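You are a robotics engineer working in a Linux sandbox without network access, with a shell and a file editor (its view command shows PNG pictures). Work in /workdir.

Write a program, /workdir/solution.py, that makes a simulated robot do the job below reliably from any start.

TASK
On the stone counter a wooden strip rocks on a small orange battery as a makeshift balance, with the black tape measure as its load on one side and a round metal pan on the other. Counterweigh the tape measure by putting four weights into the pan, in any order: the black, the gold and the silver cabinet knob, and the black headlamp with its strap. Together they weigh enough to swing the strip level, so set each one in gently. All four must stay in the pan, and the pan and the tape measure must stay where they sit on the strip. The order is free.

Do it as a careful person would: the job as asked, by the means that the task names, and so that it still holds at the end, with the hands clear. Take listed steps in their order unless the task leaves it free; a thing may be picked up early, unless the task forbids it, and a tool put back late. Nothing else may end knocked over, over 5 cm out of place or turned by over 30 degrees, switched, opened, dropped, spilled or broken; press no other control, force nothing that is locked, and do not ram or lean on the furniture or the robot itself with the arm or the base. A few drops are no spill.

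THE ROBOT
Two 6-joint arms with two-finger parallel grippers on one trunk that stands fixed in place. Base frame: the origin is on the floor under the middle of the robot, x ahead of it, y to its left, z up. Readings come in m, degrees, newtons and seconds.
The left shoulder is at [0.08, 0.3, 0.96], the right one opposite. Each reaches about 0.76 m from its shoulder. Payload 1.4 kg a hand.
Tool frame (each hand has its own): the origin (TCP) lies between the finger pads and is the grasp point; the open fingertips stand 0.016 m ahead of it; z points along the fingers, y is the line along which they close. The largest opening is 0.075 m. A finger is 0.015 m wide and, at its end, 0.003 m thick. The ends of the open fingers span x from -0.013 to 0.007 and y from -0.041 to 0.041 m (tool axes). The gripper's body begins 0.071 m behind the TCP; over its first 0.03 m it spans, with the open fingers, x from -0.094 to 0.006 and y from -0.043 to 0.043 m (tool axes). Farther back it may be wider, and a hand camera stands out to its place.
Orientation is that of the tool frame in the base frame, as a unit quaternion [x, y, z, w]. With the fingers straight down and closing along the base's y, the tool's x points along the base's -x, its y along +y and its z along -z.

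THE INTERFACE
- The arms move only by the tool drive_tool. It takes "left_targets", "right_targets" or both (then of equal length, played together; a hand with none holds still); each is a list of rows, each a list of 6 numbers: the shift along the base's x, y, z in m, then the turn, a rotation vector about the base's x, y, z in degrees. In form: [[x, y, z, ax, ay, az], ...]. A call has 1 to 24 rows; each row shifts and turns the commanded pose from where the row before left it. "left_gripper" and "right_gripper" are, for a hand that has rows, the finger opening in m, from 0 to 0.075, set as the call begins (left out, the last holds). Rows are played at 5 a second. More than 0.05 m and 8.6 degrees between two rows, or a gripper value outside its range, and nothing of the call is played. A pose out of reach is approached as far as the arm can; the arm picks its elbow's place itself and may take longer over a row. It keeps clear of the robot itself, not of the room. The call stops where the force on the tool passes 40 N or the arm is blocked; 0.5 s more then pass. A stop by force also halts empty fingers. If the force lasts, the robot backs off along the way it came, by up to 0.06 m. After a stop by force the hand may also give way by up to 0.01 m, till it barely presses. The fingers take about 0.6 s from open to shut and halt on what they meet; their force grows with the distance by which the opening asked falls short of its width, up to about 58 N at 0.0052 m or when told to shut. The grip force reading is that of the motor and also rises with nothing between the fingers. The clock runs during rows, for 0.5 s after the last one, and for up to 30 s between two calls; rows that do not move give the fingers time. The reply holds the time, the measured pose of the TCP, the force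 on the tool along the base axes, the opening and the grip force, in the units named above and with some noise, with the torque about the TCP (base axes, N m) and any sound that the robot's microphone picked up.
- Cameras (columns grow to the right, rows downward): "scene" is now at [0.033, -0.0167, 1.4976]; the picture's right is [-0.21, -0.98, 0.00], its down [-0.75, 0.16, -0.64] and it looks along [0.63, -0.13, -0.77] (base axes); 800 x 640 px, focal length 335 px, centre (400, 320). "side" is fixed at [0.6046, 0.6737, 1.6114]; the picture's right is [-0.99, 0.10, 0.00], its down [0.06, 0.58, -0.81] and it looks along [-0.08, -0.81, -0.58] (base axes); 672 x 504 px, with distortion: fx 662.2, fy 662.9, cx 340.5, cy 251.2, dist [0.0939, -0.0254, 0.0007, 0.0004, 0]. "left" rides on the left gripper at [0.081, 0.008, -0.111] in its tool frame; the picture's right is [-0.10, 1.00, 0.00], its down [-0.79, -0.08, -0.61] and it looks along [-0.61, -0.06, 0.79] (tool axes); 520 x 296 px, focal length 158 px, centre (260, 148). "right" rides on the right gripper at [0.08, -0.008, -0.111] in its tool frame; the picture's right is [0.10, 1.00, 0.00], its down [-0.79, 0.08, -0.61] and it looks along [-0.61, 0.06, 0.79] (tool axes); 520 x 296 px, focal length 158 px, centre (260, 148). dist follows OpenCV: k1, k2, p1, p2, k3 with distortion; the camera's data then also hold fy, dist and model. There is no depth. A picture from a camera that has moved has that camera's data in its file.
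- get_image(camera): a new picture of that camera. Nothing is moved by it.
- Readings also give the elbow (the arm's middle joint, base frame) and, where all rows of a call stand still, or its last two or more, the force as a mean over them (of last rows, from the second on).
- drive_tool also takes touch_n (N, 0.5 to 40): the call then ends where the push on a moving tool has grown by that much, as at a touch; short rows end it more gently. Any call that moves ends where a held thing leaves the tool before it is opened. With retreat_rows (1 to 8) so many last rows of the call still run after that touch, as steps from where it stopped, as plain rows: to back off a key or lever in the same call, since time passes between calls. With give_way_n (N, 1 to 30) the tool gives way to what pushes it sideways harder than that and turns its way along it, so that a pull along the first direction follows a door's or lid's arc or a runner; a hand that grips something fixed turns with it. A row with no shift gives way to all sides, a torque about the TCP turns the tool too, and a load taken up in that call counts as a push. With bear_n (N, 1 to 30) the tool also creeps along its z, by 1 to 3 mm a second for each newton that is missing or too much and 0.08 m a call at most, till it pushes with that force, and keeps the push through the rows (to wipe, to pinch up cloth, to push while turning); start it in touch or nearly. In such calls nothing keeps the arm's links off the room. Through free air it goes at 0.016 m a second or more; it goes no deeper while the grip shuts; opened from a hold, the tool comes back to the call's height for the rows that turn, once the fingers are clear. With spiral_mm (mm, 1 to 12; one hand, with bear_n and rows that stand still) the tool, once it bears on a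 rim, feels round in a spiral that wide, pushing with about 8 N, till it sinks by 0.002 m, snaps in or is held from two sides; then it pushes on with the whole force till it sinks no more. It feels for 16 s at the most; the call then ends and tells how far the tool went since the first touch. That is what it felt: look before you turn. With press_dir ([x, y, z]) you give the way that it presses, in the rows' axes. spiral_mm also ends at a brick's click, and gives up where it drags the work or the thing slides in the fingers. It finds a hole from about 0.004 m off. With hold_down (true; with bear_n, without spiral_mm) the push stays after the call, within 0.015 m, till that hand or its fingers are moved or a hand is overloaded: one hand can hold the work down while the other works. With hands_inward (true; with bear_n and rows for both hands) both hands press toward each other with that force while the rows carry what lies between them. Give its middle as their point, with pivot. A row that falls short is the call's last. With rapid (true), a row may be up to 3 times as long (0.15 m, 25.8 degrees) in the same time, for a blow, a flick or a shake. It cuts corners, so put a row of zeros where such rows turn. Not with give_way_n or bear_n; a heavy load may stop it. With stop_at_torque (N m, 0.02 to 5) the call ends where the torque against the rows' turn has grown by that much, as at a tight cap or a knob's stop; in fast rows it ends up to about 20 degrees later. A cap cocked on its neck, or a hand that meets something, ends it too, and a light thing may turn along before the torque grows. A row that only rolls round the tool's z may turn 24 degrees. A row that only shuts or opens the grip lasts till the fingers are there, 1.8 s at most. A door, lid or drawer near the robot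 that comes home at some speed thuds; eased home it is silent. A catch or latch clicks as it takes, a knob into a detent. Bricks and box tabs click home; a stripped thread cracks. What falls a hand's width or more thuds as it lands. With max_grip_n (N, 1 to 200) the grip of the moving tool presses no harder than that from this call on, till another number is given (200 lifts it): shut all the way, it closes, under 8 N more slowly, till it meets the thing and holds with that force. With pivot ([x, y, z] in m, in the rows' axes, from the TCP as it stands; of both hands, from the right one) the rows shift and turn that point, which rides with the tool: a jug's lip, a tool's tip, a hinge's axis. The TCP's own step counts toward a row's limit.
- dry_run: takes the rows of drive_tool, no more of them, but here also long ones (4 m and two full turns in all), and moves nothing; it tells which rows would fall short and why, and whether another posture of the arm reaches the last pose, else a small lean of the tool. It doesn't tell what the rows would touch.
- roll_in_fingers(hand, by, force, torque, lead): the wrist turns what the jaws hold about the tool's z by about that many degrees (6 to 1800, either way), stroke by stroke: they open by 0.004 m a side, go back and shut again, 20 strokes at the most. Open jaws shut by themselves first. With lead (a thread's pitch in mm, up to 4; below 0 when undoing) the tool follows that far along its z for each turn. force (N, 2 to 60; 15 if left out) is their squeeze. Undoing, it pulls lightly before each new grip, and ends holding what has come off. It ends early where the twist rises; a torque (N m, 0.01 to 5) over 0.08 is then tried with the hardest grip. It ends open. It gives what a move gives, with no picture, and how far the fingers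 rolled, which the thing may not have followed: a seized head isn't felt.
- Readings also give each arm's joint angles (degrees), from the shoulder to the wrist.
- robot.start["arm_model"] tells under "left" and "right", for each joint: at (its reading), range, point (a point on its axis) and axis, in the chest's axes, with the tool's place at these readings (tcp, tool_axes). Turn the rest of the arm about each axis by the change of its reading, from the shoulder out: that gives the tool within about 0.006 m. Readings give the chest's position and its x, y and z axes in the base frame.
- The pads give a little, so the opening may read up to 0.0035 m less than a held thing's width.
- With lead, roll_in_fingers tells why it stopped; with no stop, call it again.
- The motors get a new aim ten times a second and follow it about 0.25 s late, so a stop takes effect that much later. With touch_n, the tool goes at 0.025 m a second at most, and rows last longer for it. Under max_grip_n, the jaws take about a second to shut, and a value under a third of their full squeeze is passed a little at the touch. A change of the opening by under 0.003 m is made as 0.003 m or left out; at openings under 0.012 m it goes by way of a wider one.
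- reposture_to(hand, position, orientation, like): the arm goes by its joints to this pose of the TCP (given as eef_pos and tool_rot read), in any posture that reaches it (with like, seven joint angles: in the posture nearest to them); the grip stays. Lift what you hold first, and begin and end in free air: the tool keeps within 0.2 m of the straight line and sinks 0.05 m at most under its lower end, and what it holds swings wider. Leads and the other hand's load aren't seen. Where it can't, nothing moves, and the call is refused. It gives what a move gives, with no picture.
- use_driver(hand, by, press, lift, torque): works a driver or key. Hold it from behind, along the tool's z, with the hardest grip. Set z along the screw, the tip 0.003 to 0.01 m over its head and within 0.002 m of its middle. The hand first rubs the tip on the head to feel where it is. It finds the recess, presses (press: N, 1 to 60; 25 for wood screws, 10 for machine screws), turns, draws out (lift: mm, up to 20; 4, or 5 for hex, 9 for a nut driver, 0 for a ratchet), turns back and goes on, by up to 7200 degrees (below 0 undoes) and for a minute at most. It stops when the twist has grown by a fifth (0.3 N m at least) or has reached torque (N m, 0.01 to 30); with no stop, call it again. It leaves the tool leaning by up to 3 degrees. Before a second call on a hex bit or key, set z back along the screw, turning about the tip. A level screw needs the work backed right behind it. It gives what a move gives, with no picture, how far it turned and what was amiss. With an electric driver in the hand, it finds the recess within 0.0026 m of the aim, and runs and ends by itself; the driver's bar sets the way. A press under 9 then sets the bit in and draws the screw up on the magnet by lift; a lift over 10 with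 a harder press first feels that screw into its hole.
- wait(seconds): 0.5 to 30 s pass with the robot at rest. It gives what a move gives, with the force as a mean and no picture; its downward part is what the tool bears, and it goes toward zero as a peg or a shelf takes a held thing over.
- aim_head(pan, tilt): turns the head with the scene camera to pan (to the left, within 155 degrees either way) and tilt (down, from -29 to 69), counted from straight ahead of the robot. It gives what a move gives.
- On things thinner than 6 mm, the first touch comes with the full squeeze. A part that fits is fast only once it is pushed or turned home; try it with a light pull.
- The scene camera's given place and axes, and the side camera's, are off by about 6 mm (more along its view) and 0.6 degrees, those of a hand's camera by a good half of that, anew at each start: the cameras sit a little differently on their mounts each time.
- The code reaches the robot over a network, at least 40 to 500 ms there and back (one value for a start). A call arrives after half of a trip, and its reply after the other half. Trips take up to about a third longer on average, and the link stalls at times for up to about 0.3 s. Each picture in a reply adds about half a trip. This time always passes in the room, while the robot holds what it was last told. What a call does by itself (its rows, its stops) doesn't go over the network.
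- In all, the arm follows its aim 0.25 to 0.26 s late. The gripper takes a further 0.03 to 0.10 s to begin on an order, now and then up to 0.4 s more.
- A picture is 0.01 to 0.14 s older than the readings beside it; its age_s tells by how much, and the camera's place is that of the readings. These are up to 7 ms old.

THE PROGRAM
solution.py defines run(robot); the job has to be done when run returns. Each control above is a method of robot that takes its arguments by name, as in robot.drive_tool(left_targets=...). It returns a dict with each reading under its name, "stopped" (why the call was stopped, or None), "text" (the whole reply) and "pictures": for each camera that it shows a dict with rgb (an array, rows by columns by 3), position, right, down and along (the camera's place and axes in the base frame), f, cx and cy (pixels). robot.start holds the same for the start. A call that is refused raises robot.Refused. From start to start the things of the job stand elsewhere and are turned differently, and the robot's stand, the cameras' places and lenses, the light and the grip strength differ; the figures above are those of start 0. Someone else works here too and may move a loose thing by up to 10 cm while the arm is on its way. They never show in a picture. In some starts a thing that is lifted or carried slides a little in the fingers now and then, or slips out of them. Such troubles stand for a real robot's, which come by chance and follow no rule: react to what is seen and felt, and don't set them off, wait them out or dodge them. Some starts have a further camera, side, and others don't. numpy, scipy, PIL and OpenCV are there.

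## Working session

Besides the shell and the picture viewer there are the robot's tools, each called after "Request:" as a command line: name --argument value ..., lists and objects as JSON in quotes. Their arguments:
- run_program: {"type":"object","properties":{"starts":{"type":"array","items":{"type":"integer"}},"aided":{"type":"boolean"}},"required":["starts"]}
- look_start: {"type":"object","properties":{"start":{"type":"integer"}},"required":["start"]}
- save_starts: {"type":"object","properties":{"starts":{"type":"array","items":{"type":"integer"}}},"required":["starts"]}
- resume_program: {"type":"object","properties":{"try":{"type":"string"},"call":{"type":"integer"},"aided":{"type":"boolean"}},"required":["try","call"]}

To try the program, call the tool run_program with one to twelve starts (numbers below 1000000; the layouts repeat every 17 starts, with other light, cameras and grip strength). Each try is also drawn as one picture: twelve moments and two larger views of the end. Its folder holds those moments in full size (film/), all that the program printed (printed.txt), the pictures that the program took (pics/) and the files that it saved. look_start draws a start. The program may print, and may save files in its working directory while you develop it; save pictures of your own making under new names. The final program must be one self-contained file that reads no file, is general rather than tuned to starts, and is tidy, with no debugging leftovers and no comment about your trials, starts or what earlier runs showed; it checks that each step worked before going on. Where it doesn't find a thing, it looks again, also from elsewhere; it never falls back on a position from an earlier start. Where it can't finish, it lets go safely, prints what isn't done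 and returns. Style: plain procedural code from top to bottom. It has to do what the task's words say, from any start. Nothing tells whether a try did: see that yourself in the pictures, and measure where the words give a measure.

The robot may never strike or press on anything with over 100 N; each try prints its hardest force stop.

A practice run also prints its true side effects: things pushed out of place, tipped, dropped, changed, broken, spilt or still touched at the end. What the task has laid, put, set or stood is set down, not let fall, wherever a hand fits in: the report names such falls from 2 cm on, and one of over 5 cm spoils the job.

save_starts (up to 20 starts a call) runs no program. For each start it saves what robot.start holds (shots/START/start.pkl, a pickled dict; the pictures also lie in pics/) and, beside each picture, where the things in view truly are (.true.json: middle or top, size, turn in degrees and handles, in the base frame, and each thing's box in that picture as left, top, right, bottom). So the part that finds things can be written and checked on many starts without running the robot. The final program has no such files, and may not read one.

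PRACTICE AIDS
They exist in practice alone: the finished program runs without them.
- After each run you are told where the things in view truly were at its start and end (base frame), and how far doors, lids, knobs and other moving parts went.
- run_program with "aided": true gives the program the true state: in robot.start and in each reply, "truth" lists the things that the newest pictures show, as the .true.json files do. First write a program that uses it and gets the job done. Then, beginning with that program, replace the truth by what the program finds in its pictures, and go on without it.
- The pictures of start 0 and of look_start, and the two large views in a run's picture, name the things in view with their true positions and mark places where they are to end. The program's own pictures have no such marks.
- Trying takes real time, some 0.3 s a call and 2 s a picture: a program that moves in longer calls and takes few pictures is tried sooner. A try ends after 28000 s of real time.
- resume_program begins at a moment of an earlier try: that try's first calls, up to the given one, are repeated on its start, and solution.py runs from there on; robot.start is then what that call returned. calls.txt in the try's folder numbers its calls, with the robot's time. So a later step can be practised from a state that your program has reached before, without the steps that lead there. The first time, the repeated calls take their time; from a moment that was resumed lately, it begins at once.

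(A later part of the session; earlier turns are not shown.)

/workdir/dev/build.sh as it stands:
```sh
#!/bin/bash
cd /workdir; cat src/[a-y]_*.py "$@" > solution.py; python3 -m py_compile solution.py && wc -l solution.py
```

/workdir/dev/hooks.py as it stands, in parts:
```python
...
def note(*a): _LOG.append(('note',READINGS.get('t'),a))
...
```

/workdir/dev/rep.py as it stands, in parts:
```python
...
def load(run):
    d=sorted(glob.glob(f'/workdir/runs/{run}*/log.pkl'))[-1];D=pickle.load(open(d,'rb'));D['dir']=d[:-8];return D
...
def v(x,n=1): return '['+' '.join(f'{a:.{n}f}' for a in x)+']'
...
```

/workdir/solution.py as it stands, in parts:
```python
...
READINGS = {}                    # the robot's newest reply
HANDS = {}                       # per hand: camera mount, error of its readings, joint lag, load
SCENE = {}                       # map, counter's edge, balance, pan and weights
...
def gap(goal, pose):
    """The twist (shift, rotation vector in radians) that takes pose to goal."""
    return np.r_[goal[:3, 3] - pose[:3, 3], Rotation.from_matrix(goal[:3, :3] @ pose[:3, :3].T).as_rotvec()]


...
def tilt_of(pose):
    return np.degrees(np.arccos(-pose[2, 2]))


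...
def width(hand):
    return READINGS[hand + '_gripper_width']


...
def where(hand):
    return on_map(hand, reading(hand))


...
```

Request:
run_program --starts '[106,107,108,109,110,111]'

```text
start 106: the program ran to its end; ended at 399 s after 215 calls; force stops 0; side effects: none; picture: runs/029_start106/film.png
truly, at the start (base frame, m): cabinet knob middle [0.531, -0.039, 0.928], turned 35.0 degrees; drain pan middle [0.61, 0.15, 0.98], turned -90.0 degrees; cabinet knob middle [0.519, -0.146, 0.928], turned -37.0 degrees; cabinet knob middle [0.541, -0.215, 0.928], turned -93.0 degrees; headlamp middle [0.507, 0.06, 0.933], turned -90.0 degrees; tape measure middle [0.61, -0.19, 0.953], turned -90.0 degrees; lamp bracket middle [0.751, 0.326, 0.935], turned -70.0 degrees; nine volt battery middle [0.61, -0.03, 0.923], turned 0.0 degrees; marked trim strip middle [0.61, -0.031, 0.939], turned -90.0 degrees
truly, at the end (base frame, m): cabinet knob middle [0.611, 0.177, 0.988], turned 51.0 degrees; drain pan middle [0.609, 0.154, 0.968], turned -90.0 degrees; cabinet knob middle [0.602, 0.142, 0.988], turned -7.0 degrees; cabinet knob middle [0.581, 0.167, 0.988], turned -58.0 degrees; headlamp middle [0.605, 0.157, 0.967], turned 75.0 degrees; tape measure middle [0.609, -0.189, 0.963], turned -90.0 degrees; cap nut middle [0.672, 0.387, 0.919], turned -90.0 degrees; cap nut middle [0.681, 0.364, 0.919], turned -90.0 degrees
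truly, parts that move: pliers handle turns from 0 (shut) to 30 (open) degrees: 0 at the start, 0 to 0 on the way, 0 at the end
Done: the weights are in the pan and the strip has swung level.

start 107: the program ran to its end; ended at 401 s after 220 calls; force stops 0; side effects: none; picture: runs/029_start107/film.png
truly, at the start (base frame, m): cabinet knob middle [0.583, -0.075, 0.928], turned 63.0 degrees; drain pan middle [0.66, 0.15, 0.98], turned -90.0 degrees; cabinet knob middle [0.542, -0.134, 0.928], turned -33.0 degrees; cabinet knob middle [0.568, -0.265, 0.928], turned 146.0 degrees; headlamp middle [0.54, 0.086, 0.933], turned -80.0 degrees; tape measure middle [0.66, -0.19, 0.953], turned -90.0 degrees; cap nut middle [0.722, 0.387, 0.919], turned -90.0 degrees; cap nut middle [0.731, 0.364, 0.919], turned -90.0 degrees; nine volt battery middle [0.66, -0.03, 0.923], turned 0.0 degrees; marked trim strip middle [0.66, -0.031, 0.939], turned -90.0 degrees; lamp bracket middle [0.801, 0.326, 0.935], turned -70.0 degrees
truly, at the end (base frame, m): cabinet knob middle [0.662, 0.18, 0.988], turned 79.0 degrees; drain pan middle [0.658, 0.156, 0.968], turned -90.0 degrees; cabinet knob middle [0.654, 0.145, 0.988], turned -7.0 degrees; cabinet knob middle [0.631, 0.168, 0.988], turned -167.0 degrees; headlamp middle [0.654, 0.158, 0.967], turned 80.0 degrees; tape measure middle [0.654, -0.189, 0.963], turned -92.0 degrees; cap nut middle [0.722, 0.387, 0.919], turned -90.0 degrees
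truly, parts that move: pliers handle turns from 0 (shut) to 30 (open) degrees: 0 at the start, 0 to 0 on the way, 0 at the end
Done: the weights are in the pan and the strip has swung level.

start 108: the program ran to its end; ended at 363 s after 195 calls; force stops 0; side effects: none; picture: runs/029_start108/film.png
truly, at the start (base frame, m): cabinet knob middle [0.525, -0.059, 0.928], turned -77.0 degrees; drain pan middle [0.66, 0.15, 0.98], turned -90.0 degrees; cabinet knob middle [0.586, -0.08, 0.928], turned 121.0 degrees; cabinet knob middle [0.565, -0.274, 0.928], turned 168.0 degrees; headlamp middle [0.586, 0.03, 0.933], turned 5.0 degrees; tape measure middle [0.66, -0.19, 0.953], turned -90.0 degrees; nine volt battery middle [0.66, -0.03, 0.923], turned 0.0 degrees; marked trim strip middle [0.66, -0.031, 0.939], turned -90.0 degrees; lamp bracket middle [0.801, 0.326, 0.935], turned -70.0 degrees
truly, at the end (base frame, m): cabinet knob middle [0.662, 0.18, 0.989], turned -50.0 degrees; drain pan middle [0.661, 0.153, 0.968], turned -89.0 degrees; cabinet knob middle [0.653, 0.143, 0.988], turned 138.0 degrees; cabinet knob middle [0.632, 0.168, 0.988], turned -146.0 degrees; headlamp middle [0.658, 0.158, 0.967], turned 75.0 degrees; tape measure middle [0.66, -0.189, 0.963], turned -90.0 degrees; cap nut middle [0.722, 0.387, 0.919], turned -90.0 degrees
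truly, parts that move: pliers handle turns from 0 (shut) to 30 (open) degrees: 0 at the start, 0 to 0 on the way, 0 at the end
Done: the weights are in the pan and the strip has swung level.

start 109: the program ran to its end; ended at 412 s after 200 calls; force stops 0; side effects: none; picture: runs/029_start109/film.png
truly, at the start (base frame, m): cabinet knob middle [0.556, -0.008, 0.928], turned -167.0 degrees; drain pan middle [0.66, 0.15, 0.98], turned -90.0 degrees; cabinet knob middle [0.514, -0.123, 0.928], turned 76.0 degrees; cabinet knob middle [0.55, -0.18, 0.928], turned 78.0 degrees; headlamp middle [0.557, 0.06, 0.933], turned -90.0 degrees; tape measure middle [0.66, -0.19, 0.953], turned -90.0 degrees; cap nut middle [0.722, 0.387, 0.919], turned -90.0 degrees; cap nut middle [0.731, 0.364, 0.919], turned -90.0 degrees; nine volt battery middle [0.66, -0.03, 0.923], turned 0.0 degrees; marked trim strip middle [0.66, -0.031, 0.939], turned -90.0 degrees; lamp bracket middle [0.801, 0.326, 0.935], turned -70.0 degrees
truly, at the end (base frame, m): cabinet knob middle [0.663, 0.178, 0.989], turned -149.0 degrees; drain pan middle [0.659, 0.153, 0.968], turned -90.0 degrees; cabinet knob middle [0.653, 0.142, 0.988], turned 103.0 degrees; cabinet knob middle [0.633, 0.166, 0.989], turned 105.0 degrees; headlamp middle [0.655, 0.155, 0.967], turned 78.0 degrees; tape measure middle [0.66, -0.189, 0.962], turned -90.0 degrees
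Looking again, because the headlamp is not seen where it was.
Done: the weights are in the pan and the strip has swung level.

start 110: the program ran to its end; ended at 358 s after 170 calls; force stops 0; side effects: none; picture: runs/029_start110/film.png
truly, at the start (base frame, m): cabinet knob middle [0.57, -0.031, 0.928], turned 83.0 degrees; drain pan middle [0.66, 0.15, 0.98], turned -90.0 degrees; cabinet knob middle [0.549, -0.165, 0.928], turned 17.0 degrees; cabinet knob middle [0.567, -0.305, 0.928], turned -41.0 degrees; headlamp middle [0.575, 0.04, 0.933], turned 82.0 degrees; tape measure middle [0.66, -0.19, 0.953], turned -90.0 degrees; nine volt battery middle [0.66, -0.03, 0.923], turned 0.0 degrees; marked trim strip middle [0.66, -0.031, 0.939], turned -90.0 degrees; lamp bracket middle [0.801, 0.326, 0.935], turned -70.0 degrees
truly, at the end (base frame, m): cabinet knob middle [0.661, 0.18, 0.989], turned 99.0 degrees; drain pan middle [0.66, 0.155, 0.968], turned -92.0 degrees; cabinet knob middle [0.656, 0.145, 0.988], turned 43.0 degrees; cabinet knob middle [0.632, 0.166, 0.988], turned 6.0 degrees; headlamp middle [0.656, 0.157, 0.967], turned 78.0 degrees; tape measure middle [0.653, -0.189, 0.962], turned -93.0 degrees; cap nut middle [0.722, 0.387, 0.919], turned -90.0 degrees
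truly, parts that move: pliers handle turns from 0 (shut) to 30 (open) degrees: 0 at the start, 0 to 0 on the way, 0 at the end
Done: the weights are in the pan and the strip has swung level.

start 111: the program ran to its end; ended at 522 s after 266 calls; force stops 0; side effects: none; picture: runs/029_start111/film.png
truly, at the start (base frame, m): cabinet knob middle [0.572, -0.11, 0.928], turned 164.0 degrees; drain pan middle [0.66, 0.1, 0.98], turned -90.0 degrees; cabinet knob middle [0.574, -0.18, 0.928], turned 60.0 degrees; cabinet knob middle [0.554, -0.356, 0.928], turned -120.0 degrees; headlamp middle [0.574, -0.015, 0.933], turned -15.0 degrees; tape measure middle [0.66, -0.24, 0.953], turned -90.0 degrees; nine volt battery middle [0.66, -0.08, 0.923], turned 0.0 degrees; marked trim strip middle [0.66, -0.081, 0.939], turned -90.0 degrees; lamp bracket middle [0.801, 0.276, 0.935], turned -70.0 degrees
truly, at the end (base frame, m): cabinet knob middle [0.667, 0.127, 0.989], turned -175.0 degrees; drain pan middle [0.661, 0.103, 0.968], turned -90.0 degrees; cabinet knob middle [0.651, 0.093, 0.988], turned 71.0 degrees; cabinet knob middle [0.633, 0.12, 0.988], turned -69.0 degrees; headlamp middle [0.658, 0.107, 0.967], turned 72.0 degrees; tape measure middle [0.659, -0.239, 0.962], turned -90.0 degrees
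Looking again, because the headlamp is not seen where it was.
Done: the weights are in the pan and the strip has swung level.
```

```bash
cd /workdir; cmp solution.py /tmp/clean_028.py && echo same; ls runs/029_start110 runs/029_start110/film; ls runs/029_start110/pics | tail -8; python3 - <<'E'
import glob,cv2,numpy as np,json
ims=[]
for d in sorted(glob.glob('/workdir/runs/02[89]_*')):
    p=sorted(glob.glob(d+'/pics/*_left.png'))[-1]
    im=cv2.imread(p)[::-1,::-1][110:296,110:410]
    im=cv2.resize(im,(420,260),interpolation=cv2.INTER_CUBIC)
    cv2.putText(im,d[-3:],(4,18),0,.6,(0,255,255),2);ims.append(im)
cv2.imwrite('/workdir/v/a.png',np.vstack([np.hstack(ims[i:i+3]) for i in range(0,12,3)]))
E
```

```text
same
runs/029_start110:
calls.txt
film
film.png
pics
printed.txt
solution.py

runs/029_start110/film:
00_0s.png
01_14s.png
02_32s.png
03_79s.png
04_96s.png
05_117s.png
06_149s.png
07_181s.png
08_220s.png
09_264s.png
10_307s.png
11_358s.png
187_right.json
187_right.png
189_right.json
189_right.png
194_left.json
194_left.png
196_left.json
196_left.png
```

View /workdir/v/a.png

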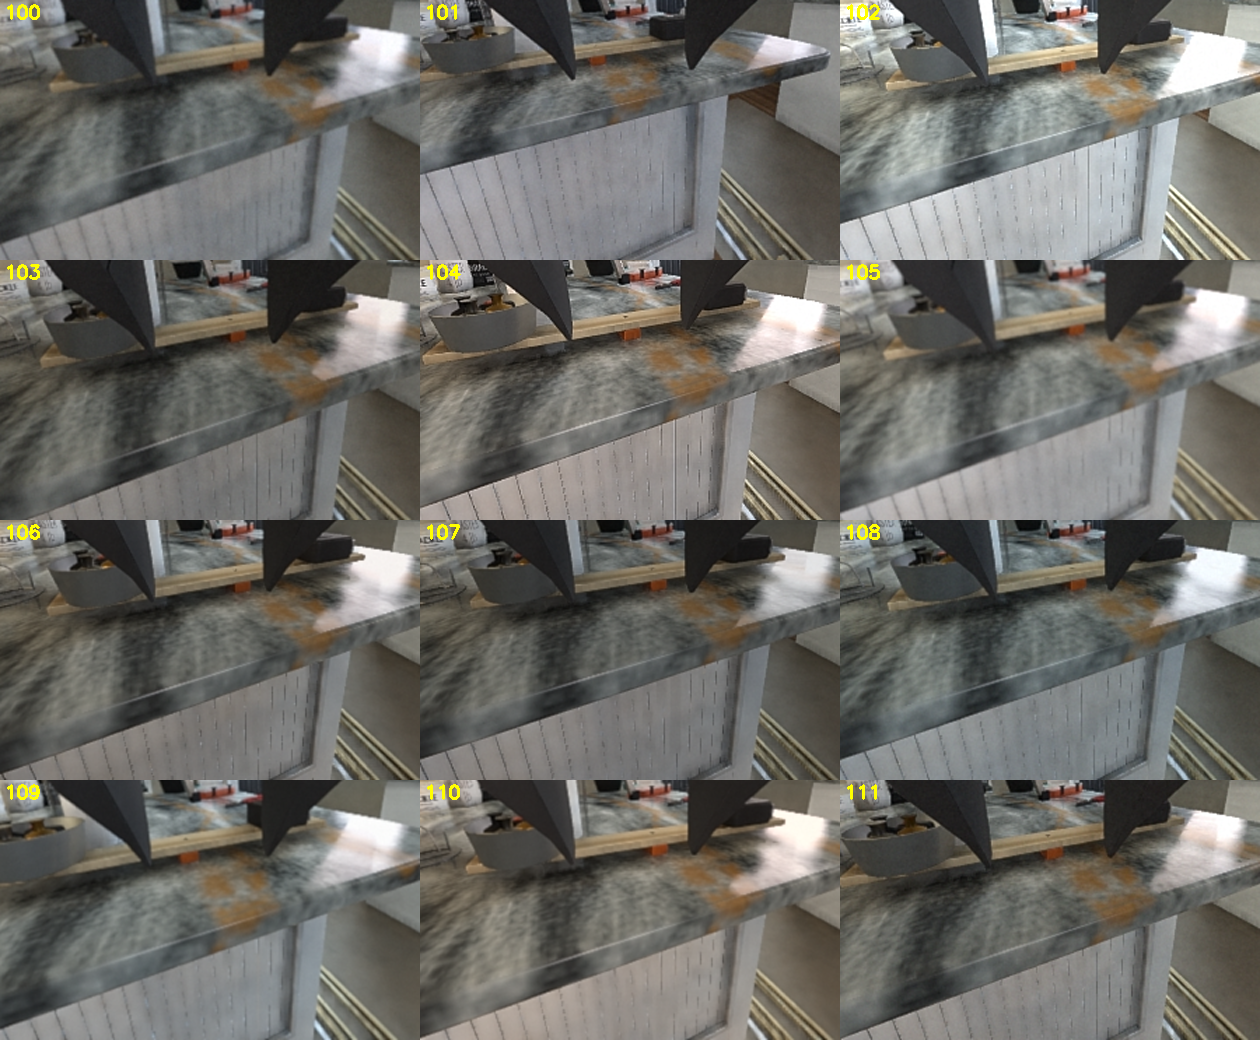

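View /workdir/runs/029_start110/film.png

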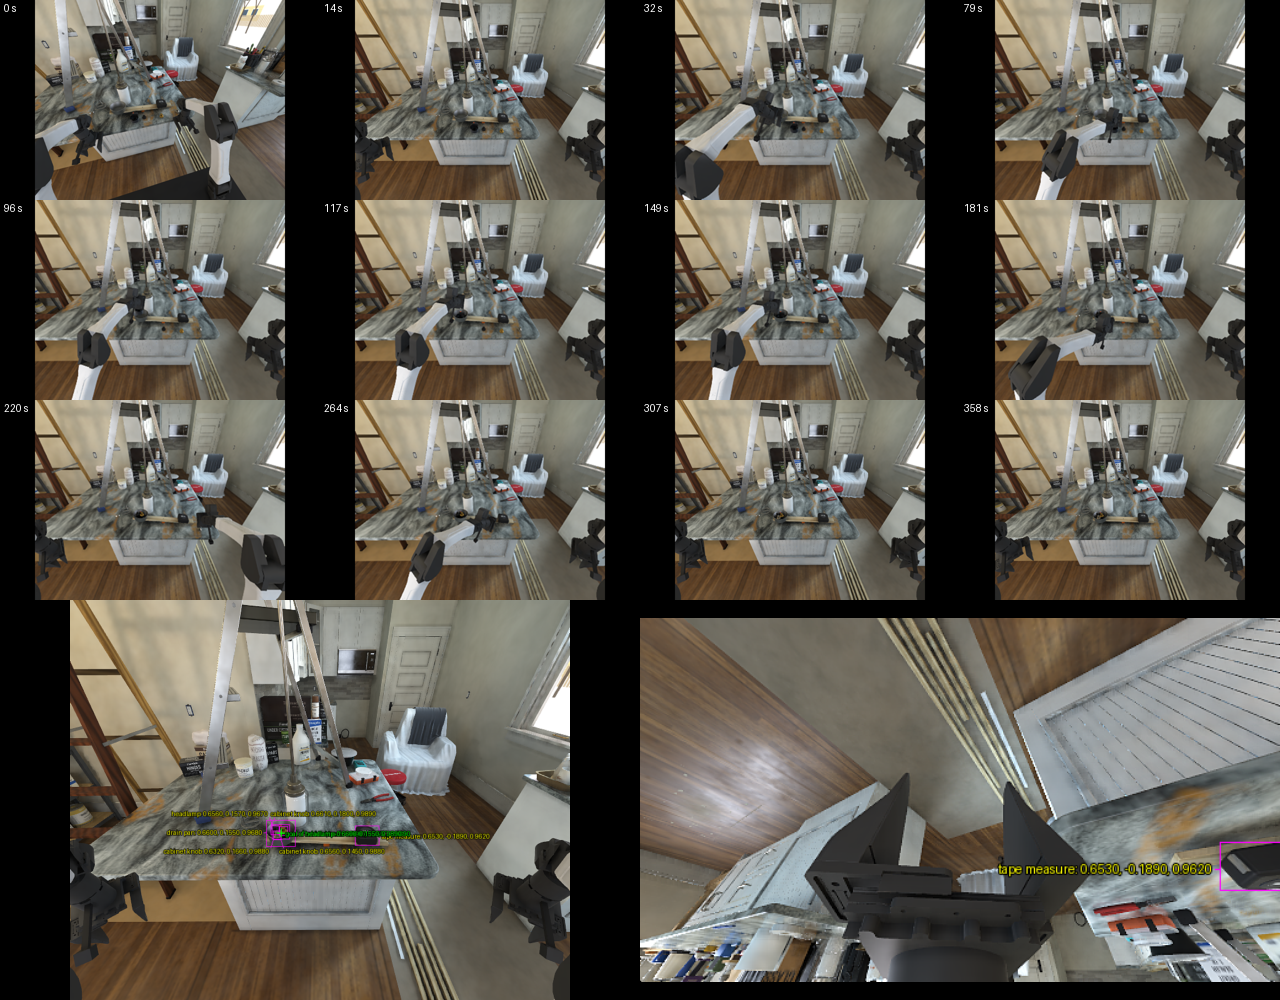

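```bash
cd /workdir; python3 - <<'E'
import glob,cv2,numpy as np
d='/workdir/runs/028_start104'
calls={int(l.split()[0]):l.split()[1] for l in open(d+'/calls.txt') if l.split() and l.split()[0].isdigit()}
S=sorted(glob.glob(d+'/pics/*_scene.png'));print([(p[-13:-10],calls.get(int(p[-13:-10]))) for p in S])
L=sorted(glob.glob(d+'/pics/*_left.png'))[1:13]
ims=[]
for p in L:
    im=cv2.resize(cv2.imread(p)[::-1,::-1][60:296,80:440],(315,206),interpolation=cv2.INTER_AREA)
    cv2.putText(im,f'{p[-12:-9]} t={calls.get(int(p[-12:-9]))}',(4,18),0,.55,(0,255,255),2);ims.append(im)
cv2.imwrite('/workdir/v/a.png',np.vstack([np.hstack(ims[i:i+4]) for i in range(0,12,4)]))
E
```

```text
[('000', None), ('007', '14.3'), ('008', '16.0'), ('030', '87.4'), ('071', '212.0'), ('229', None)]
```

View /workdir/v/a.png

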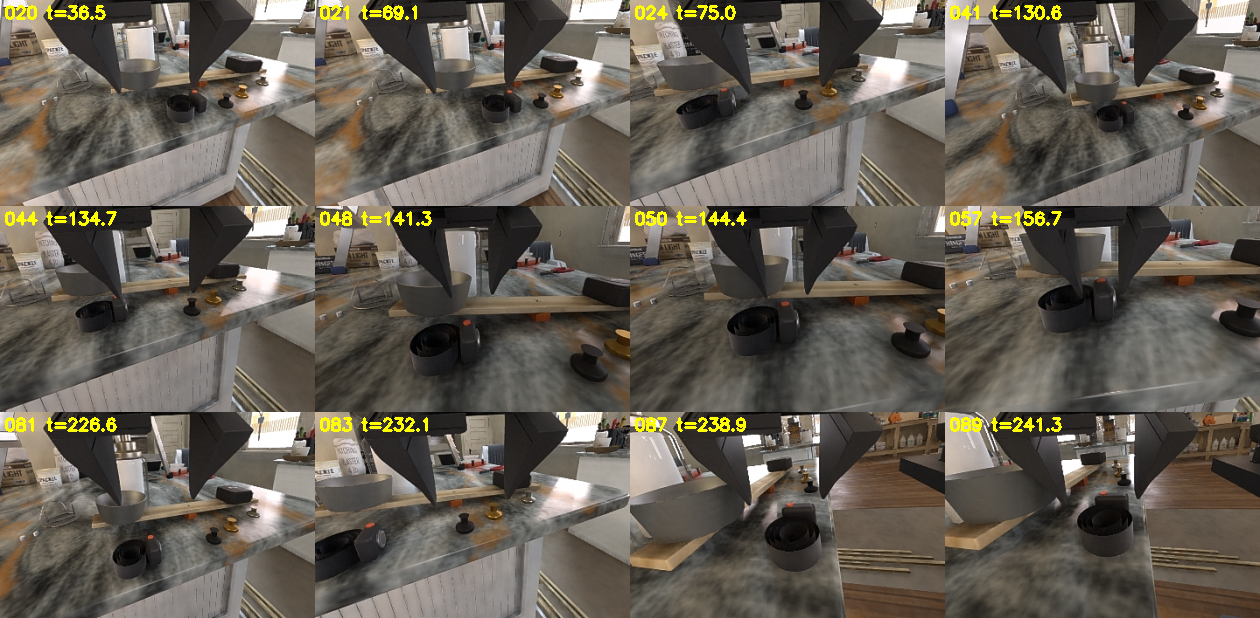

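Request:
run_program --starts '[112,113,114,115,116,117]'

```text
start 112: the program ran to its end; ended at 318 s after 170 calls; force stops 0; side effects: none; picture: runs/030_start112/film.png
truly, at the start (base frame, m): cabinet knob middle [0.521, 0.011, 0.928], turned -30.0 degrees; drain pan middle [0.66, 0.2, 0.98], turned -90.0 degrees; cabinet knob middle [0.537, -0.084, 0.928], turned 6.0 degrees; cabinet knob middle [0.591, -0.193, 0.928], turned 156.0 degrees; headlamp middle [0.534, 0.128, 0.933], turned 17.0 degrees; tape measure middle [0.66, -0.14, 0.953], turned -90.0 degrees; cap nut middle [0.731, 0.414, 0.919], turned -90.0 degrees; cap nut middle [0.722, 0.437, 0.919], turned -90.0 degrees; nine volt battery middle [0.66, 0.02, 0.923], turned 0.0 degrees; marked trim strip middle [0.66, 0.019, 0.939], turned -90.0 degrees; lamp bracket middle [0.801, 0.376, 0.935], turned -70.0 degrees
truly, at the end (base frame, m): cabinet knob middle [0.666, 0.227, 0.989], turned -8.0 degrees; drain pan middle [0.661, 0.203, 0.968], turned -90.0 degrees; cabinet knob middle [0.657, 0.19, 0.988], turned 37.0 degrees; cabinet knob middle [0.636, 0.214, 0.989], turned -153.0 degrees; headlamp middle [0.658, 0.206, 0.967], turned 85.0 degrees; tape measure middle [0.66, -0.139, 0.962], turned -90.0 degrees; cap nut middle [0.722, 0.437, 0.919], turned -90.0 degrees; cap nut middle [0.731, 0.414, 0.919], turned -90.0 degrees
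truly, parts that move: pliers handle turns from 0 (shut) to 30 (open) degrees: 0 at the start, 0 to 0 on the way, 0 at the end
Done: the weights are in the pan and the strip has swung level.

start 113: the program ran to its end; ended at 505 s after 256 calls; force stops 0; side effects: none; picture: runs/030_start113/film.png
truly, at the start (base frame, m): cabinet knob middle [0.59, -0.097, 0.928], turned 176.0 degrees; drain pan middle [0.66, 0.1, 0.98], turned -90.0 degrees; cabinet knob middle [0.581, -0.174, 0.928], turned -142.0 degrees; cabinet knob middle [0.585, -0.354, 0.928], turned -104.0 degrees; headlamp middle [0.538, 0.031, 0.933], turned -37.0 degrees; tape measure middle [0.66, -0.24, 0.953], turned -90.0 degrees; cap nut middle [0.731, 0.314, 0.919], turned -90.0 degrees; nine volt battery middle [0.66, -0.08, 0.923], turned 0.0 degrees; marked trim strip middle [0.66, -0.081, 0.939], turned -90.0 degrees; lamp bracket middle [0.801, 0.276, 0.935], turned -70.0 degrees
truly, at the end (base frame, m): cabinet knob middle [0.668, 0.129, 0.989], turned -172.0 degrees; drain pan middle [0.661, 0.104, 0.968], turned -88.0 degrees; cabinet knob middle [0.653, 0.093, 0.988], turned -113.0 degrees; cabinet knob middle [0.633, 0.122, 0.988], turned -54.0 degrees; headlamp middle [0.658, 0.108, 0.967], turned 74.0 degrees; tape measure middle [0.66, -0.239, 0.963], turned -90.0 degrees
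truly, parts that move: pliers handle turns from 0 (shut) to 30 (open) degrees: 0 at the start, 0 to 0 on the way, 0 at the end
Looking again, because the headlamp is not seen where it was.
Done: the weights are in the pan and the strip has swung level.

start 114: the program ran to its end; ended at 797 s after 336 calls; force stops 0; side effects: none; picture: runs/030_start114/film.png
truly, at the start (base frame, m): cabinet knob middle [0.634, -0.125, 0.928], turned 15.0 degrees; drain pan middle [0.71, 0.1, 0.98], turned -90.0 degrees; cabinet knob middle [0.634, -0.189, 0.928], turned 74.0 degrees; cabinet knob middle [0.599, -0.309, 0.928], turned 13.0 degrees; headlamp middle [0.618, 0.002, 0.933], turned -83.0 degrees; tape measure middle [0.71, -0.24, 0.953], turned -90.0 degrees; cap nut middle [0.772, 0.337, 0.919], turned -90.0 degrees; nine volt battery middle [0.71, -0.08, 0.923], turned 0.0 degrees; marked trim strip middle [0.71, -0.081, 0.939], turned -90.0 degrees; cap nut middle [0.781, 0.314, 0.919], turned -90.0 degrees
truly, at the end (base frame, m): cabinet knob middle [0.713, 0.129, 0.989], turned 42.0 degrees; drain pan middle [0.709, 0.103, 0.968], turned -89.0 degrees; cabinet knob middle [0.701, 0.095, 0.988], turned 98.0 degrees; cabinet knob middle [0.68, 0.12, 0.988], turned 48.0 degrees; headlamp middle [0.707, 0.107, 0.967], turned 72.0 degrees; tape measure middle [0.71, -0.239, 0.963], turned -90.0 degrees
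Looking again, because the headlamp is not seen where it was.
Done: the weights are in the pan and the strip has swung level.

start 115: the program ran to its end; ended at 527 s after 271 calls; force stops 0; side effects: none; picture: runs/030_start115/film.png
truly, at the start (base frame, m): cabinet knob middle [0.598, -0.085, 0.928], turned -149.0 degrees; drain pan middle [0.66, 0.1, 0.98], turned -90.0 degrees; cabinet knob middle [0.525, -0.191, 0.928], turned 63.0 degrees; cabinet knob middle [0.592, -0.28, 0.928], turned -114.0 degrees; headlamp middle [0.542, -0.003, 0.933], turned -92.0 degrees; tape measure middle [0.66, -0.24, 0.953], turned -90.0 degrees; cap nut middle [0.722, 0.337, 0.919], turned -90.0 degrees; cap nut middle [0.731, 0.314, 0.919], turned -90.0 degrees; nine volt battery middle [0.66, -0.08, 0.923], turned 0.0 degrees; marked trim strip middle [0.66, -0.081, 0.939], turned -90.0 degrees; lamp bracket middle [0.801, 0.276, 0.935], turned -70.0 degrees
truly, at the end (base frame, m): cabinet knob middle [0.666, 0.129, 0.989], turned -142.0 degrees; drain pan middle [0.662, 0.102, 0.968], turned -91.0 degrees; cabinet knob middle [0.65, 0.089, 0.988], turned 96.0 degrees; cabinet knob middle [0.635, 0.12, 0.989], turned -76.0 degrees; headlamp middle [0.658, 0.105, 0.967], turned 71.0 degrees; tape measure middle [0.659, -0.239, 0.962], turned -90.0 degrees
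truly, parts that move: pliers handle turns from 0 (shut) to 30 (open) degrees: 0 at the start, 0 to 0 on the way, 0 at the end
Looking again, because the headlamp is not seen where it was.
Done: the weights are in the pan and the strip has swung level.

start 116: the program ran to its end; ended at 311 s after 163 calls; force stops 0; side effects: none; picture: runs/030_start116/film.png
truly, at the start (base frame, m): cabinet knob middle [0.5, -0.036, 0.928], turned -52.0 degrees; drain pan middle [0.61, 0.15, 0.98], turned -90.0 degrees; cabinet knob middle [0.552, -0.103, 0.928], turned 103.0 degrees; cabinet knob middle [0.547, -0.182, 0.928], turned 64.0 degrees; headlamp middle [0.501, 0.092, 0.933], turned 6.0 degrees; tape measure middle [0.61, -0.19, 0.953], turned -90.0 degrees; lamp bracket middle [0.751, 0.326, 0.935], turned -70.0 degrees; nine volt battery middle [0.61, -0.03, 0.923], turned 0.0 degrees; marked trim strip middle [0.61, -0.031, 0.939], turned -90.0 degrees
truly, at the end (base frame, m): cabinet knob middle [0.613, 0.176, 0.989], turned -26.0 degrees; drain pan middle [0.61, 0.153, 0.968], turned -93.0 degrees; cabinet knob middle [0.603, 0.141, 0.988], turned 119.0 degrees; cabinet knob middle [0.582, 0.166, 0.989], turned 110.0 degrees; headlamp middle [0.608, 0.157, 0.968], turned 76.0 degrees; tape measure middle [0.601, -0.189, 0.962], turned -93.0 degrees; cap nut middle [0.672, 0.387, 0.919], turned -90.0 degrees; cap nut middle [0.681, 0.364, 0.919], turned -90.0 degrees
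truly, parts that move: pliers handle turns from 0 (shut) to 30 (open) degrees: 0 at the start, 0 to 0 on the way, 0 at the end
Done: the weights are in the pan and the strip has swung level.

start 117: the program ran to its end; ended at 498 s after 224 calls; force stops 0; side effects: none; picture: runs/030_start117/film.png
truly, at the start (base frame, m): cabinet knob middle [0.572, -0.07, 0.928], turned 55.0 degrees; drain pan middle [0.66, 0.15, 0.98], turned -90.0 degrees; cabinet knob middle [0.529, -0.145, 0.928], turned -116.0 degrees; cabinet knob middle [0.593, -0.204, 0.928], turned -7.0 degrees; headlamp middle [0.561, 0.008, 0.933], turned -94.0 degrees; tape measure middle [0.66, -0.19, 0.953], turned -90.0 degrees; cap nut middle [0.722, 0.387, 0.919], turned -90.0 degrees; cap nut middle [0.731, 0.364, 0.919], turned -90.0 degrees; nine volt battery middle [0.66, -0.03, 0.923], turned 0.0 degrees; marked trim strip middle [0.66, -0.031, 0.939], turned -90.0 degrees; lamp bracket middle [0.801, 0.326, 0.935], turned -70.0 degrees
truly, at the end (base frame, m): cabinet knob middle [0.666, 0.18, 0.988], turned 80.0 degrees; drain pan middle [0.66, 0.154, 0.968], turned -88.0 degrees; cabinet knob middle [0.655, 0.145, 0.988], turned -90.0 degrees; cabinet knob middle [0.629, 0.17, 0.988], turned 35.0 degrees; headlamp middle [0.658, 0.159, 0.967], turned 77.0 degrees; tape measure middle [0.66, -0.189, 0.963], turned -90.0 degrees
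truly, parts that move: pliers handle turns from 0 (shut) to 30 (open) degrees: 0 at the start, 0 to 0 on the way, 0 at the end
Looking again, because the headlamp is not seen where it was.
Done: the weights are in the pan and the strip has swung level.
```

```bash
cd /workdir; cp solution.py dev/clean_028.py; rm -rf /tmp/src_028; cp -r src /tmp/src_028; cat > dev/probe_hook.py <<'E'

_move2,_fingers2=move,set_fingers
def _probe(robot,hand,what):
    if SCENE and hand=='left' and norm(gap(where(hand),SCENE['pan'])[:2])<.06 and where(hand)[2,3]<1.075:
        robot.get_image(camera='scene');s=HANDS[hand]
        note('probe',what,s['load']['name'] if s['load'] else '-',where(hand),where(hand)@s['hold'],SCENE['pan'],width(hand),READINGS['left_ft_force'])
def move(robot,hand,*a,**k):
    _move2(robot,hand,*a,**k);_probe(robot,hand,'move')
def set_fingers(robot,hand,o):
    _fingers2(robot,hand,o);_probe(robot,hand,'open')
E
dev/build.sh dev/hooks.py dev/probe_hook.py
```

```text
1244 solution.py
```

Request:
run_program --starts '[107,110,116]' --aided true

```text
start 107: the program ran to its end; ended at 394 s after 254 calls; force stops 0; side effects: none; picture: runs/031_start107/film.png
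truly, at the start (base frame, m): cabinet knob middle [0.583, -0.075, 0.928], turned 63.0 degrees; drain pan middle [0.66, 0.15, 0.98], turned -90.0 degrees; cabinet knob middle [0.542, -0.134, 0.928], turned -33.0 degrees; cabinet knob middle [0.568, -0.265, 0.928], turned 146.0 degrees; headlamp middle [0.54, 0.086, 0.933], turned -80.0 degrees; tape measure middle [0.66, -0.19, 0.953], turned -90.0 degrees; cap nut middle [0.722, 0.387, 0.919], turned -90.0 degrees; cap nut middle [0.731, 0.364, 0.919], turned -90.0 degrees; nine volt battery middle [0.66, -0.03, 0.923], turned 0.0 degrees; marked trim strip middle [0.66, -0.031, 0.939], turned -90.0 degrees; lamp bracket middle [0.801, 0.326, 0.935], turned -70.0 degrees
truly, at the end (base frame, m): cabinet knob middle [0.667, 0.181, 0.989], turned 78.0 degrees; drain pan middle [0.662, 0.154, 0.968], turned -88.0 degrees; cabinet knob middle [0.657, 0.142, 0.988], turned -7.0 degrees; cabinet knob middle [0.638, 0.168, 0.988], turned -168.0 degrees; headlamp middle [0.66, 0.158, 0.967], turned 76.0 degrees; tape measure middle [0.659, -0.189, 0.963], turned -90.0 degrees
truly, parts that move: pliers handle turns from 0 (shut) to 30 (open) degrees: 0 at the start, 0 to 0 on the way, 0 at the end
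Done: the weights are in the pan and the strip has swung level.

start 110: the program ran to its end; ended at 532 s after 266 calls; force stops 0; side effects: none; picture: runs/031_start110/film.png
truly, at the start (base frame, m): cabinet knob middle [0.57, -0.031, 0.928], turned 83.0 degrees; drain pan middle [0.66, 0.15, 0.98], turned -90.0 degrees; cabinet knob middle [0.549, -0.165, 0.928], turned 17.0 degrees; cabinet knob middle [0.567, -0.305, 0.928], turned -41.0 degrees; headlamp middle [0.575, 0.04, 0.933], turned 82.0 degrees; tape measure middle [0.66, -0.19, 0.953], turned -90.0 degrees; nine volt battery middle [0.66, -0.03, 0.923], turned 0.0 degrees; marked trim strip middle [0.66, -0.031, 0.939], turned -90.0 degrees; lamp bracket middle [0.801, 0.326, 0.935], turned -70.0 degrees
truly, at the end (base frame, m): cabinet knob middle [0.665, 0.176, 0.989], turned 99.0 degrees; drain pan middle [0.66, 0.153, 0.968], turned -90.0 degrees; cabinet knob middle [0.654, 0.139, 0.988], turned 45.0 degrees; cabinet knob middle [0.635, 0.166, 0.989], turned 4.0 degrees; headlamp middle [0.657, 0.156, 0.968], turned 75.0 degrees; tape measure middle [0.659, -0.189, 0.962], turned -90.0 degrees; cap nut middle [0.722, 0.387, 0.919], turned -90.0 degrees
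truly, parts that move: pliers handle turns from 0 (shut) to 30 (open) degrees: 0 at the start, 0 to 0 on the way, 0 at the end
Looking again, because the left hand was stopped: stopped in row 2 (left hand): the held thing left the tool; the commanded pose is now the measured one.
Looking again, because the left hand was stopped: stopped in row 1 (left hand): the held thing left the tool; the commanded pose is now the measured one.
Done: the weights are in the pan and the strip has swung level.

start 116: the program ran to its end; ended at 318 s after 209 calls; force stops 0; side effects: none; picture: runs/031_start116/film.png
truly, at the start (base frame, m): cabinet knob middle [0.5, -0.036, 0.928], turned -52.0 degrees; drain pan middle [0.61, 0.15, 0.98], turned -90.0 degrees; cabinet knob middle [0.552, -0.103, 0.928], turned 103.0 degrees; cabinet knob middle [0.547, -0.182, 0.928], turned 64.0 degrees; headlamp middle [0.501, 0.092, 0.933], turned 6.0 degrees; tape measure middle [0.61, -0.19, 0.953], turned -90.0 degrees; lamp bracket middle [0.751, 0.326, 0.935], turned -70.0 degrees; nine volt battery middle [0.61, -0.03, 0.923], turned 0.0 degrees; marked trim strip middle [0.61, -0.031, 0.939], turned -90.0 degrees
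truly, at the end (base frame, m): cabinet knob middle [0.616, 0.177, 0.989], turned -25.0 degrees; drain pan middle [0.611, 0.154, 0.968], turned -89.0 degrees; cabinet knob middle [0.604, 0.141, 0.988], turned 109.0 degrees; cabinet knob middle [0.585, 0.167, 0.992], turned 109.0 degrees; headlamp middle [0.608, 0.157, 0.967], turned 80.0 degrees; tape measure middle [0.609, -0.189, 0.962], turned -90.0 degrees; cap nut middle [0.672, 0.387, 0.919], turned -90.0 degrees; cap nut middle [0.681, 0.364, 0.919], turned -90.0 degrees
truly, parts that move: pliers handle turns from 0 (shut) to 30 (open) degrees: 0 at the start, 0 to 0 on the way, 0 at the end
Done: the weights are in the pan and the strip has swung level.
```

```bash
cd /workdir; cp dev/clean_028.py solution.py; cat > dev/t51.py <<'E'
exec(open('/workdir/dev/rep.py').read().split("if __name__")[0])
only=sys.argv[1]
for run in sys.argv[2:]:
    D=load(run);print('==',run);T={};first={};n=0
    for e in D['log']:
        if e[0]=='truth':
            for t in e[3]:
                T[t['name']]=np.r_[np.array(t['centre'])*1e3,t['yaw'],t['tilt']];first.setdefault(t['name'],T[t['name']])
        if e[0]=='note' and e[2][0]=='probe':
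            _,what,name,H,L,P,w,F=e[2]
            if name!='-': cur=name
            if only!='all' and cur!=only: continue
            print(f'{e[1]:.0f} {what} {name[:4]:4s} load',v((inv(P)@L)[:3,3]*1e3,0),f't{tilt_of(H):.0f} w{w*1e3:.0f} pan',v(T['drain pan']-first['drain pan'],0),'tape',v(T['tape measure']-first['tape measure'],0),'lamp-pan',v(np.r_[(T['headlamp']-T['drain pan'])[:3],T['headlamp'][4]],0))
E
python3 dev/t51.py headlamp 031_start107 031_start110 031_start116
```

```text
== 031_start107
170 move head load [-4 9 60] t59 w45 pan [0 0 0 0 0] tape [0 0 0 0 0] lamp-pan [-8 8 55 5]
172 move head load [-5 8 60] t59 w45 pan [0 0 0 0 0] tape [0 0 0 0 0] lamp-pan [-9 8 55 5]
173 move head load [-1 10 63] t60 w45 pan [0 0 0 0 0] tape [0 0 0 0 0] lamp-pan [-7 7 60 5]
174 move head load [-2 9 66] t60 w45 pan [0 0 0 0 0] tape [0 0 0 0 0] lamp-pan [-8 7 62 6]
177 move head load [-1 6 27] t57 w45 pan [0 0 0 0 0] tape [0 0 0 0 0] lamp-pan [-6 6 24 4]
178 move head load [-0 5 15] t55 w45 pan [-1 1 1 0 0] tape [0 0 0 0 0] lamp-pan [-4 5 10 4]
179 move head load [1 4 6] t55 w45 pan [-1 1 1 0 0] tape [0 0 0 0 0] lamp-pan [-3 5 2 4]
180 open -    load [0 5 7] t55 w54 pan [0 2 0 2 0] tape [0 0 0 0 0] lamp-pan [-2 4 0 4]
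183 move -    load [-2 9 74] t62 w54 pan [1 2 0 2 0] tape [0 0 0 0 0] lamp-pan [-3 4 0 4]
188 open -    load [-4 10 82] t62 w39 pan [1 2 0 2 0] tape [0 0 0 0 0] lamp-pan [-3 4 0 4]Traceback (most recent call last):
  File "/workdir/dev/t51.py", line 8, in <module>
    T[t['name']]=np.r_[np.array(t['centre'])*1e3,t['yaw'],t['tilt']];first.setdefault(t['name'],T[t['name']])
                                                 ~^^^^^^^
KeyError: 'yaw'
```

```bash
cd /workdir; sed -i "s/            for t in e\[3\]:/            for t in [t for t in e[3] if 'yaw' in t]:/" dev/t51.py; python3 dev/t51.py headlamp 031_start110 031_start116 | cut -c1-130 | grep -v "t6[0-9] w4[45]"; python3 - <<'E'
import glob,cv2,numpy as np
rows=[]
for r in('029_start107','029_start110','030_start116'):
    F=sorted(glob.glob(f'/workdir/runs/{r}/film/*.png'));print(r,[f.split('_')[-1][:-4] for f in F],cv2.imread(F[1]).shape)
    print('  pics',[p.split('/')[-1][:3] for p in sorted(glob.glob(f'/workdir/runs/{r}/pics/*_left.png'))][4:22])
E
sed -n 34,58p runs/030_start116/calls.txt | awk '{printf "%s %s %s; ",$1,$2,$4}'
```

```text
== 031_start110
253 move head load [-3 7 55] t59 w45 pan [0 0 0 0 0] tape [0 0 0 0 0] lamp-pan [-10 5 49 8]
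255 move head load [-3 7 39] t58 w45 pan [-1 1 1 0 0] tape [0 0 0 0 0] lamp-pan [-10 5 33 7]
257 move head load [-1 4 32] t57 w45 pan [-1 1 1 0 0] tape [0 0 0 0 0] lamp-pan [-7 5 26 6]
258 move head load [-0 4 25] t57 w45 pan [-1 1 1 0 0] tape [0 0 0 0 0] lamp-pan [-5 5 19 6]
260 move head load [-0 3 14] t56 w45 pan [-1 1 1 0 0] tape [0 0 0 0 0] lamp-pan [-5 5 9 5]
262 move head load [-0 3 11] t56 w45 pan [-1 1 1 0 0] tape [0 0 0 0 0] lamp-pan [-5 5 5 5]
264 open -    load [-0 3 11] t56 w54 pan [-1 1 0 0 0] tape [0 0 0 0 0] lamp-pan [-3 4 0 4]
267 move -    load [-2 8 83] t63 w54 pan [-1 1 0 0 0] tape [0 0 0 0 0] lamp-pan [-3 4 0 4]
273 open -    load [-0 8 84] t63 w40 pan [-1 1 0 0 0] tape [0 0 0 0 0] lamp-pan [-3 4 0 4]
== 031_start116
82 move head load [-5 6 58] t55 w45 pan [0 0 0 0 0] tape [0 0 0 0 0] lamp-pan [-9 4 52 4]
83 move head load [-2 6 64] t56 w45 pan [0 0 0 0 0] tape [0 0 0 0 0] lamp-pan [-7 3 56 5]
85 move head load [-5 8 62] t56 w45 pan [0 0 0 0 0] tape [0 0 0 0 0] lamp-pan [-10 7 57 5]
86 move head load [-5 11 63] t56 w45 pan [0 0 0 0 0] tape [0 0 0 0 0] lamp-pan [-10 9 59 5]
87 move head load [-4 7 59] t56 w45 pan [0 0 0 0 0] tape [0 0 0 0 0] lamp-pan [-8 8 54 5]
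89 move head load [-2 5 31] t53 w45 pan [0 0 0 0 0] tape [0 0 0 0 0] lamp-pan [-6 7 27 3]
90 move head load [-1 5 19] t52 w45 pan [0 0 0 0 0] tape [0 0 0 0 0] lamp-pan [-4 6 14 3]
91 move head load [-0 4 11] t51 w45 pan [0 0 0 0 0] tape [0 0 0 0 0] lamp-pan [-4 6 6 3]
92 move head load [-1 3 7] t50 w45 pan [-1 1 1 0 0] tape [0 0 0 0 0] lamp-pan [-3 5 1 3]
94 open -    load [-0 4 8] t50 w54 pan [1 1 0 1 0] tape [0 0 0 0 0] lamp-pan [-3 4 0 4]
96 move -    load [-6 9 74] t57 w54 pan [1 1 0 1 0] tape [0 0 0 0 0] lamp-pan [-3 4 0 4]
102 open -    load [-7 10 75] t57 w39 pan [1 1 0 1 0] tape [0 0 0 0 0] lamp-pan [-3 4 0 4]
029_start107 ['0s', '12s', '61s', '80s', '113s', '132s', '170s', '204s', '242s', '289s', '344s', '401s'] (400, 640, 3)
  pics ['027', '029', '034', '039', '042', '055', '090', '092', '097', '100', '103', '106', '115', '119', '121', '125', '130', '132']
029_start110 ['0s', '14s', '32s', '79s', '96s', '117s', '149s', '181s', '220s', '264s', '307s', '358s'] (400, 640, 3)
  pics ['028', '031', '038', '042', '044', '049', '061', '065', '067', '073', '077', '079', '084', '091', '095', '097', '102', '105']
030_start116 ['0s', '13s', '62s', '82s', '98s', '117s', '131s', '158s', '194s', '232s', '264s', '311s'] (400, 640, 3)
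  pics ['027', '030', '034', '038', '041', '046', '056', '060', '062', '069', '073', '075', '080', '087', '091', '093', '098', '101']
34 81.7 get_image; 35 84.8 drive_tool; 36 87.0 drive_tool; 37 87.8 drive_tool; 38 87.9 get_image; 39 89.9 drive_tool; 40 90.8 drive_tool; 41 92.8 drive_tool; 42 94.1 drive_tool; 43 94.9 drive_tool; 44 96.3 drive_tool; 45 98.4 drive_tool; 46 98.5 get_image; 47 103.7 drive_tool; 48 105.9 drive_tool; 49 106.0 get_image; 50 108.0 drive_tool; 51 108.1 get_image; 52 109.7 drive_tool; 53 110.6 drive_tool; 54 111.8 drive_tool; 55 112.9 drive_tool; 56 113.7 drive_tool; 57 113.8 get_image; 58 117.1 drive_tool; 
```

```bash
cd /workdir; cat > solution.py <<'E'
import numpy as np
def run(robot):
    r=robot.get_image(camera='scene')
    print(r['left_eef_pos'],r['left_gripper_width'],r['left_ft_force'])
    for t in r['truth']:
        if t['name'] in('drain pan','headlamp','tape measure','marked trim strip'): print(t['name'],np.round(np.array(t['centre'])*1e3,1),t.get('yaw'),t.get('tilt'))
E
```

```text
(no output)
```

Request:
resume_program --try "030_start116" --call 43 --aided true

```text
start 116: the program crashed; ended at 95 s after 1 calls; force stops 0; side effects: headlamp is still touched; picture: runs/032_start116/film.png
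truly, at the start (base frame, m): cabinet knob middle [0.5, -0.036, 0.928], turned -52.0 degrees; drain pan middle [0.61, 0.15, 0.98], turned -90.0 degrees; cabinet knob middle [0.552, -0.103, 0.928], turned 103.0 degrees; cabinet knob middle [0.547, -0.182, 0.928], turned 64.0 degrees; headlamp middle [0.501, 0.092, 0.933], turned 6.0 degrees; tape measure middle [0.61, -0.19, 0.953], turned -90.0 degrees; lamp bracket middle [0.751, 0.326, 0.935], turned -70.0 degrees; nine volt battery middle [0.61, -0.03, 0.923], turned 0.0 degrees; marked trim strip middle [0.61, -0.031, 0.939], turned -90.0 degrees
truly, at the end (base frame, m): cabinet knob middle [0.5, -0.036, 0.928], turned -52.0 degrees; drain pan middle [0.609, 0.15, 0.98], turned -94.0 degrees; cabinet knob middle [0.552, -0.103, 0.928], turned 103.0 degrees; cabinet knob middle [0.547, -0.182, 0.928], turned 64.0 degrees; headlamp middle [0.606, 0.156, 0.985], turned 76.0 degrees; tape measure middle [0.601, -0.191, 0.953], turned -93.0 degrees; marked trim strip middle [0.611, -0.031, 0.939], turned -93.0 degrees; nine volt battery middle [0.61, -0.03, 0.923], turned -2.0 degrees; lamp bracket middle [0.751, 0.326, 0.935], turned -70.0 degrees; pendant lamp middle [0.75, 0.106, 1.662], turned -90.0 degrees
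Traceback (most recent call last):
  File "solution.py", line 4, in run
    print(r['left_eef_pos'],r['left_gripper_width'],r['left_ft_force'])
          ~^^^^^^^^^^^^^^^^
KeyError: 'left_eef_pos'
```

Request:
resume_program --try "030_start116" --call 41 --aided true

```text
start 116: the program crashed; ended at 93 s after 1 calls; force stops 0; side effects: headlamp is still touched; picture: runs/033_start116/film.png
truly, at the start (base frame, m): cabinet knob middle [0.5, -0.036, 0.928], turned -52.0 degrees; drain pan middle [0.61, 0.15, 0.98], turned -90.0 degrees; cabinet knob middle [0.552, -0.103, 0.928], turned 103.0 degrees; cabinet knob middle [0.547, -0.182, 0.928], turned 64.0 degrees; headlamp middle [0.501, 0.092, 0.933], turned 6.0 degrees; tape measure middle [0.61, -0.19, 0.953], turned -90.0 degrees; lamp bracket middle [0.751, 0.326, 0.935], turned -70.0 degrees; nine volt battery middle [0.61, -0.03, 0.923], turned 0.0 degrees; marked trim strip middle [0.61, -0.031, 0.939], turned -90.0 degrees
truly, at the end (base frame, m): cabinet knob middle [0.5, -0.036, 0.928], turned -52.0 degrees; drain pan middle [0.611, 0.149, 0.98], turned -94.0 degrees; cabinet knob middle [0.552, -0.103, 0.928], turned 103.0 degrees; cabinet knob middle [0.547, -0.182, 0.928], turned 64.0 degrees; headlamp middle [0.605, 0.157, 1.012], turned 76.0 degrees; tape measure middle [0.601, -0.191, 0.953], turned -93.0 degrees; marked trim strip middle [0.611, -0.031, 0.939], turned -93.0 degrees; nine volt battery middle [0.61, -0.031, 0.923], turned -2.0 degrees; lamp bracket middle [0.751, 0.326, 0.935], turned -70.0 degrees; pendant lamp middle [0.75, 0.106, 1.662], turned -90.0 degrees
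Traceback (most recent call last):
  File "solution.py", line 4, in run
    print(r['left_eef_pos'],r['left_gripper_width'],r['left_ft_force'])
          ~^^^^^^^^^^^^^^^^
KeyError: 'left_eef_pos'
```

```bash
cd /workdir; cp solution.py dev/peek.py; cp dev/clean_028.py solution.py
```

```text
(no output)
```

```bash
cd /workdir; cat > solution.py <<'E'
def run(robot):
    print([robot.start[k] for k in ('left_eef_pos','left_tool_rot','left_ft_force')])
E
cp solution.py dev/peek.py
```

```text
(no output)
```

Request:
resume_program --try "030_start116" --call 40 --aided true

```text
start 116: the program ran to its end; ended at 91 s after 0 calls; force stops 0; side effects: headlamp is still touched; picture: runs/034_start116/film.png
truly, at the start (base frame, m): cabinet knob middle [0.5, -0.036, 0.928], turned -52.0 degrees; drain pan middle [0.61, 0.15, 0.98], turned -90.0 degrees; cabinet knob middle [0.552, -0.103, 0.928], turned 103.0 degrees; cabinet knob middle [0.547, -0.182, 0.928], turned 64.0 degrees; headlamp middle [0.501, 0.092, 0.933], turned 6.0 degrees; tape measure middle [0.61, -0.19, 0.953], turned -90.0 degrees; lamp bracket middle [0.751, 0.326, 0.935], turned -70.0 degrees; nine volt battery middle [0.61, -0.03, 0.923], turned 0.0 degrees; marked trim strip middle [0.61, -0.031, 0.939], turned -90.0 degrees
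truly, at the end (base frame, m): cabinet knob middle [0.5, -0.036, 0.928], turned -52.0 degrees; drain pan middle [0.61, 0.15, 0.98], turned -90.0 degrees; cabinet knob middle [0.552, -0.103, 0.928], turned 103.0 degrees; cabinet knob middle [0.547, -0.182, 0.928], turned 64.0 degrees; headlamp middle [0.6, 0.158, 1.04], turned 76.0 degrees; tape measure middle [0.61, -0.19, 0.953], turned -90.0 degrees; marked trim strip middle [0.61, -0.031, 0.939], turned -90.0 degrees; nine volt battery middle [0.61, -0.03, 0.923], turned 0.0 degrees; pendant lamp middle [0.75, 0.106, 1.662], turned -90.0 degrees; lamp bracket middle [0.751, 0.326, 0.935], turned -70.0 degrees
[[0.6275, 0.1518, 1.0478], [0.096, 0.895, -0.053, 0.432], [9.8, -2.6, 3.4]]
```

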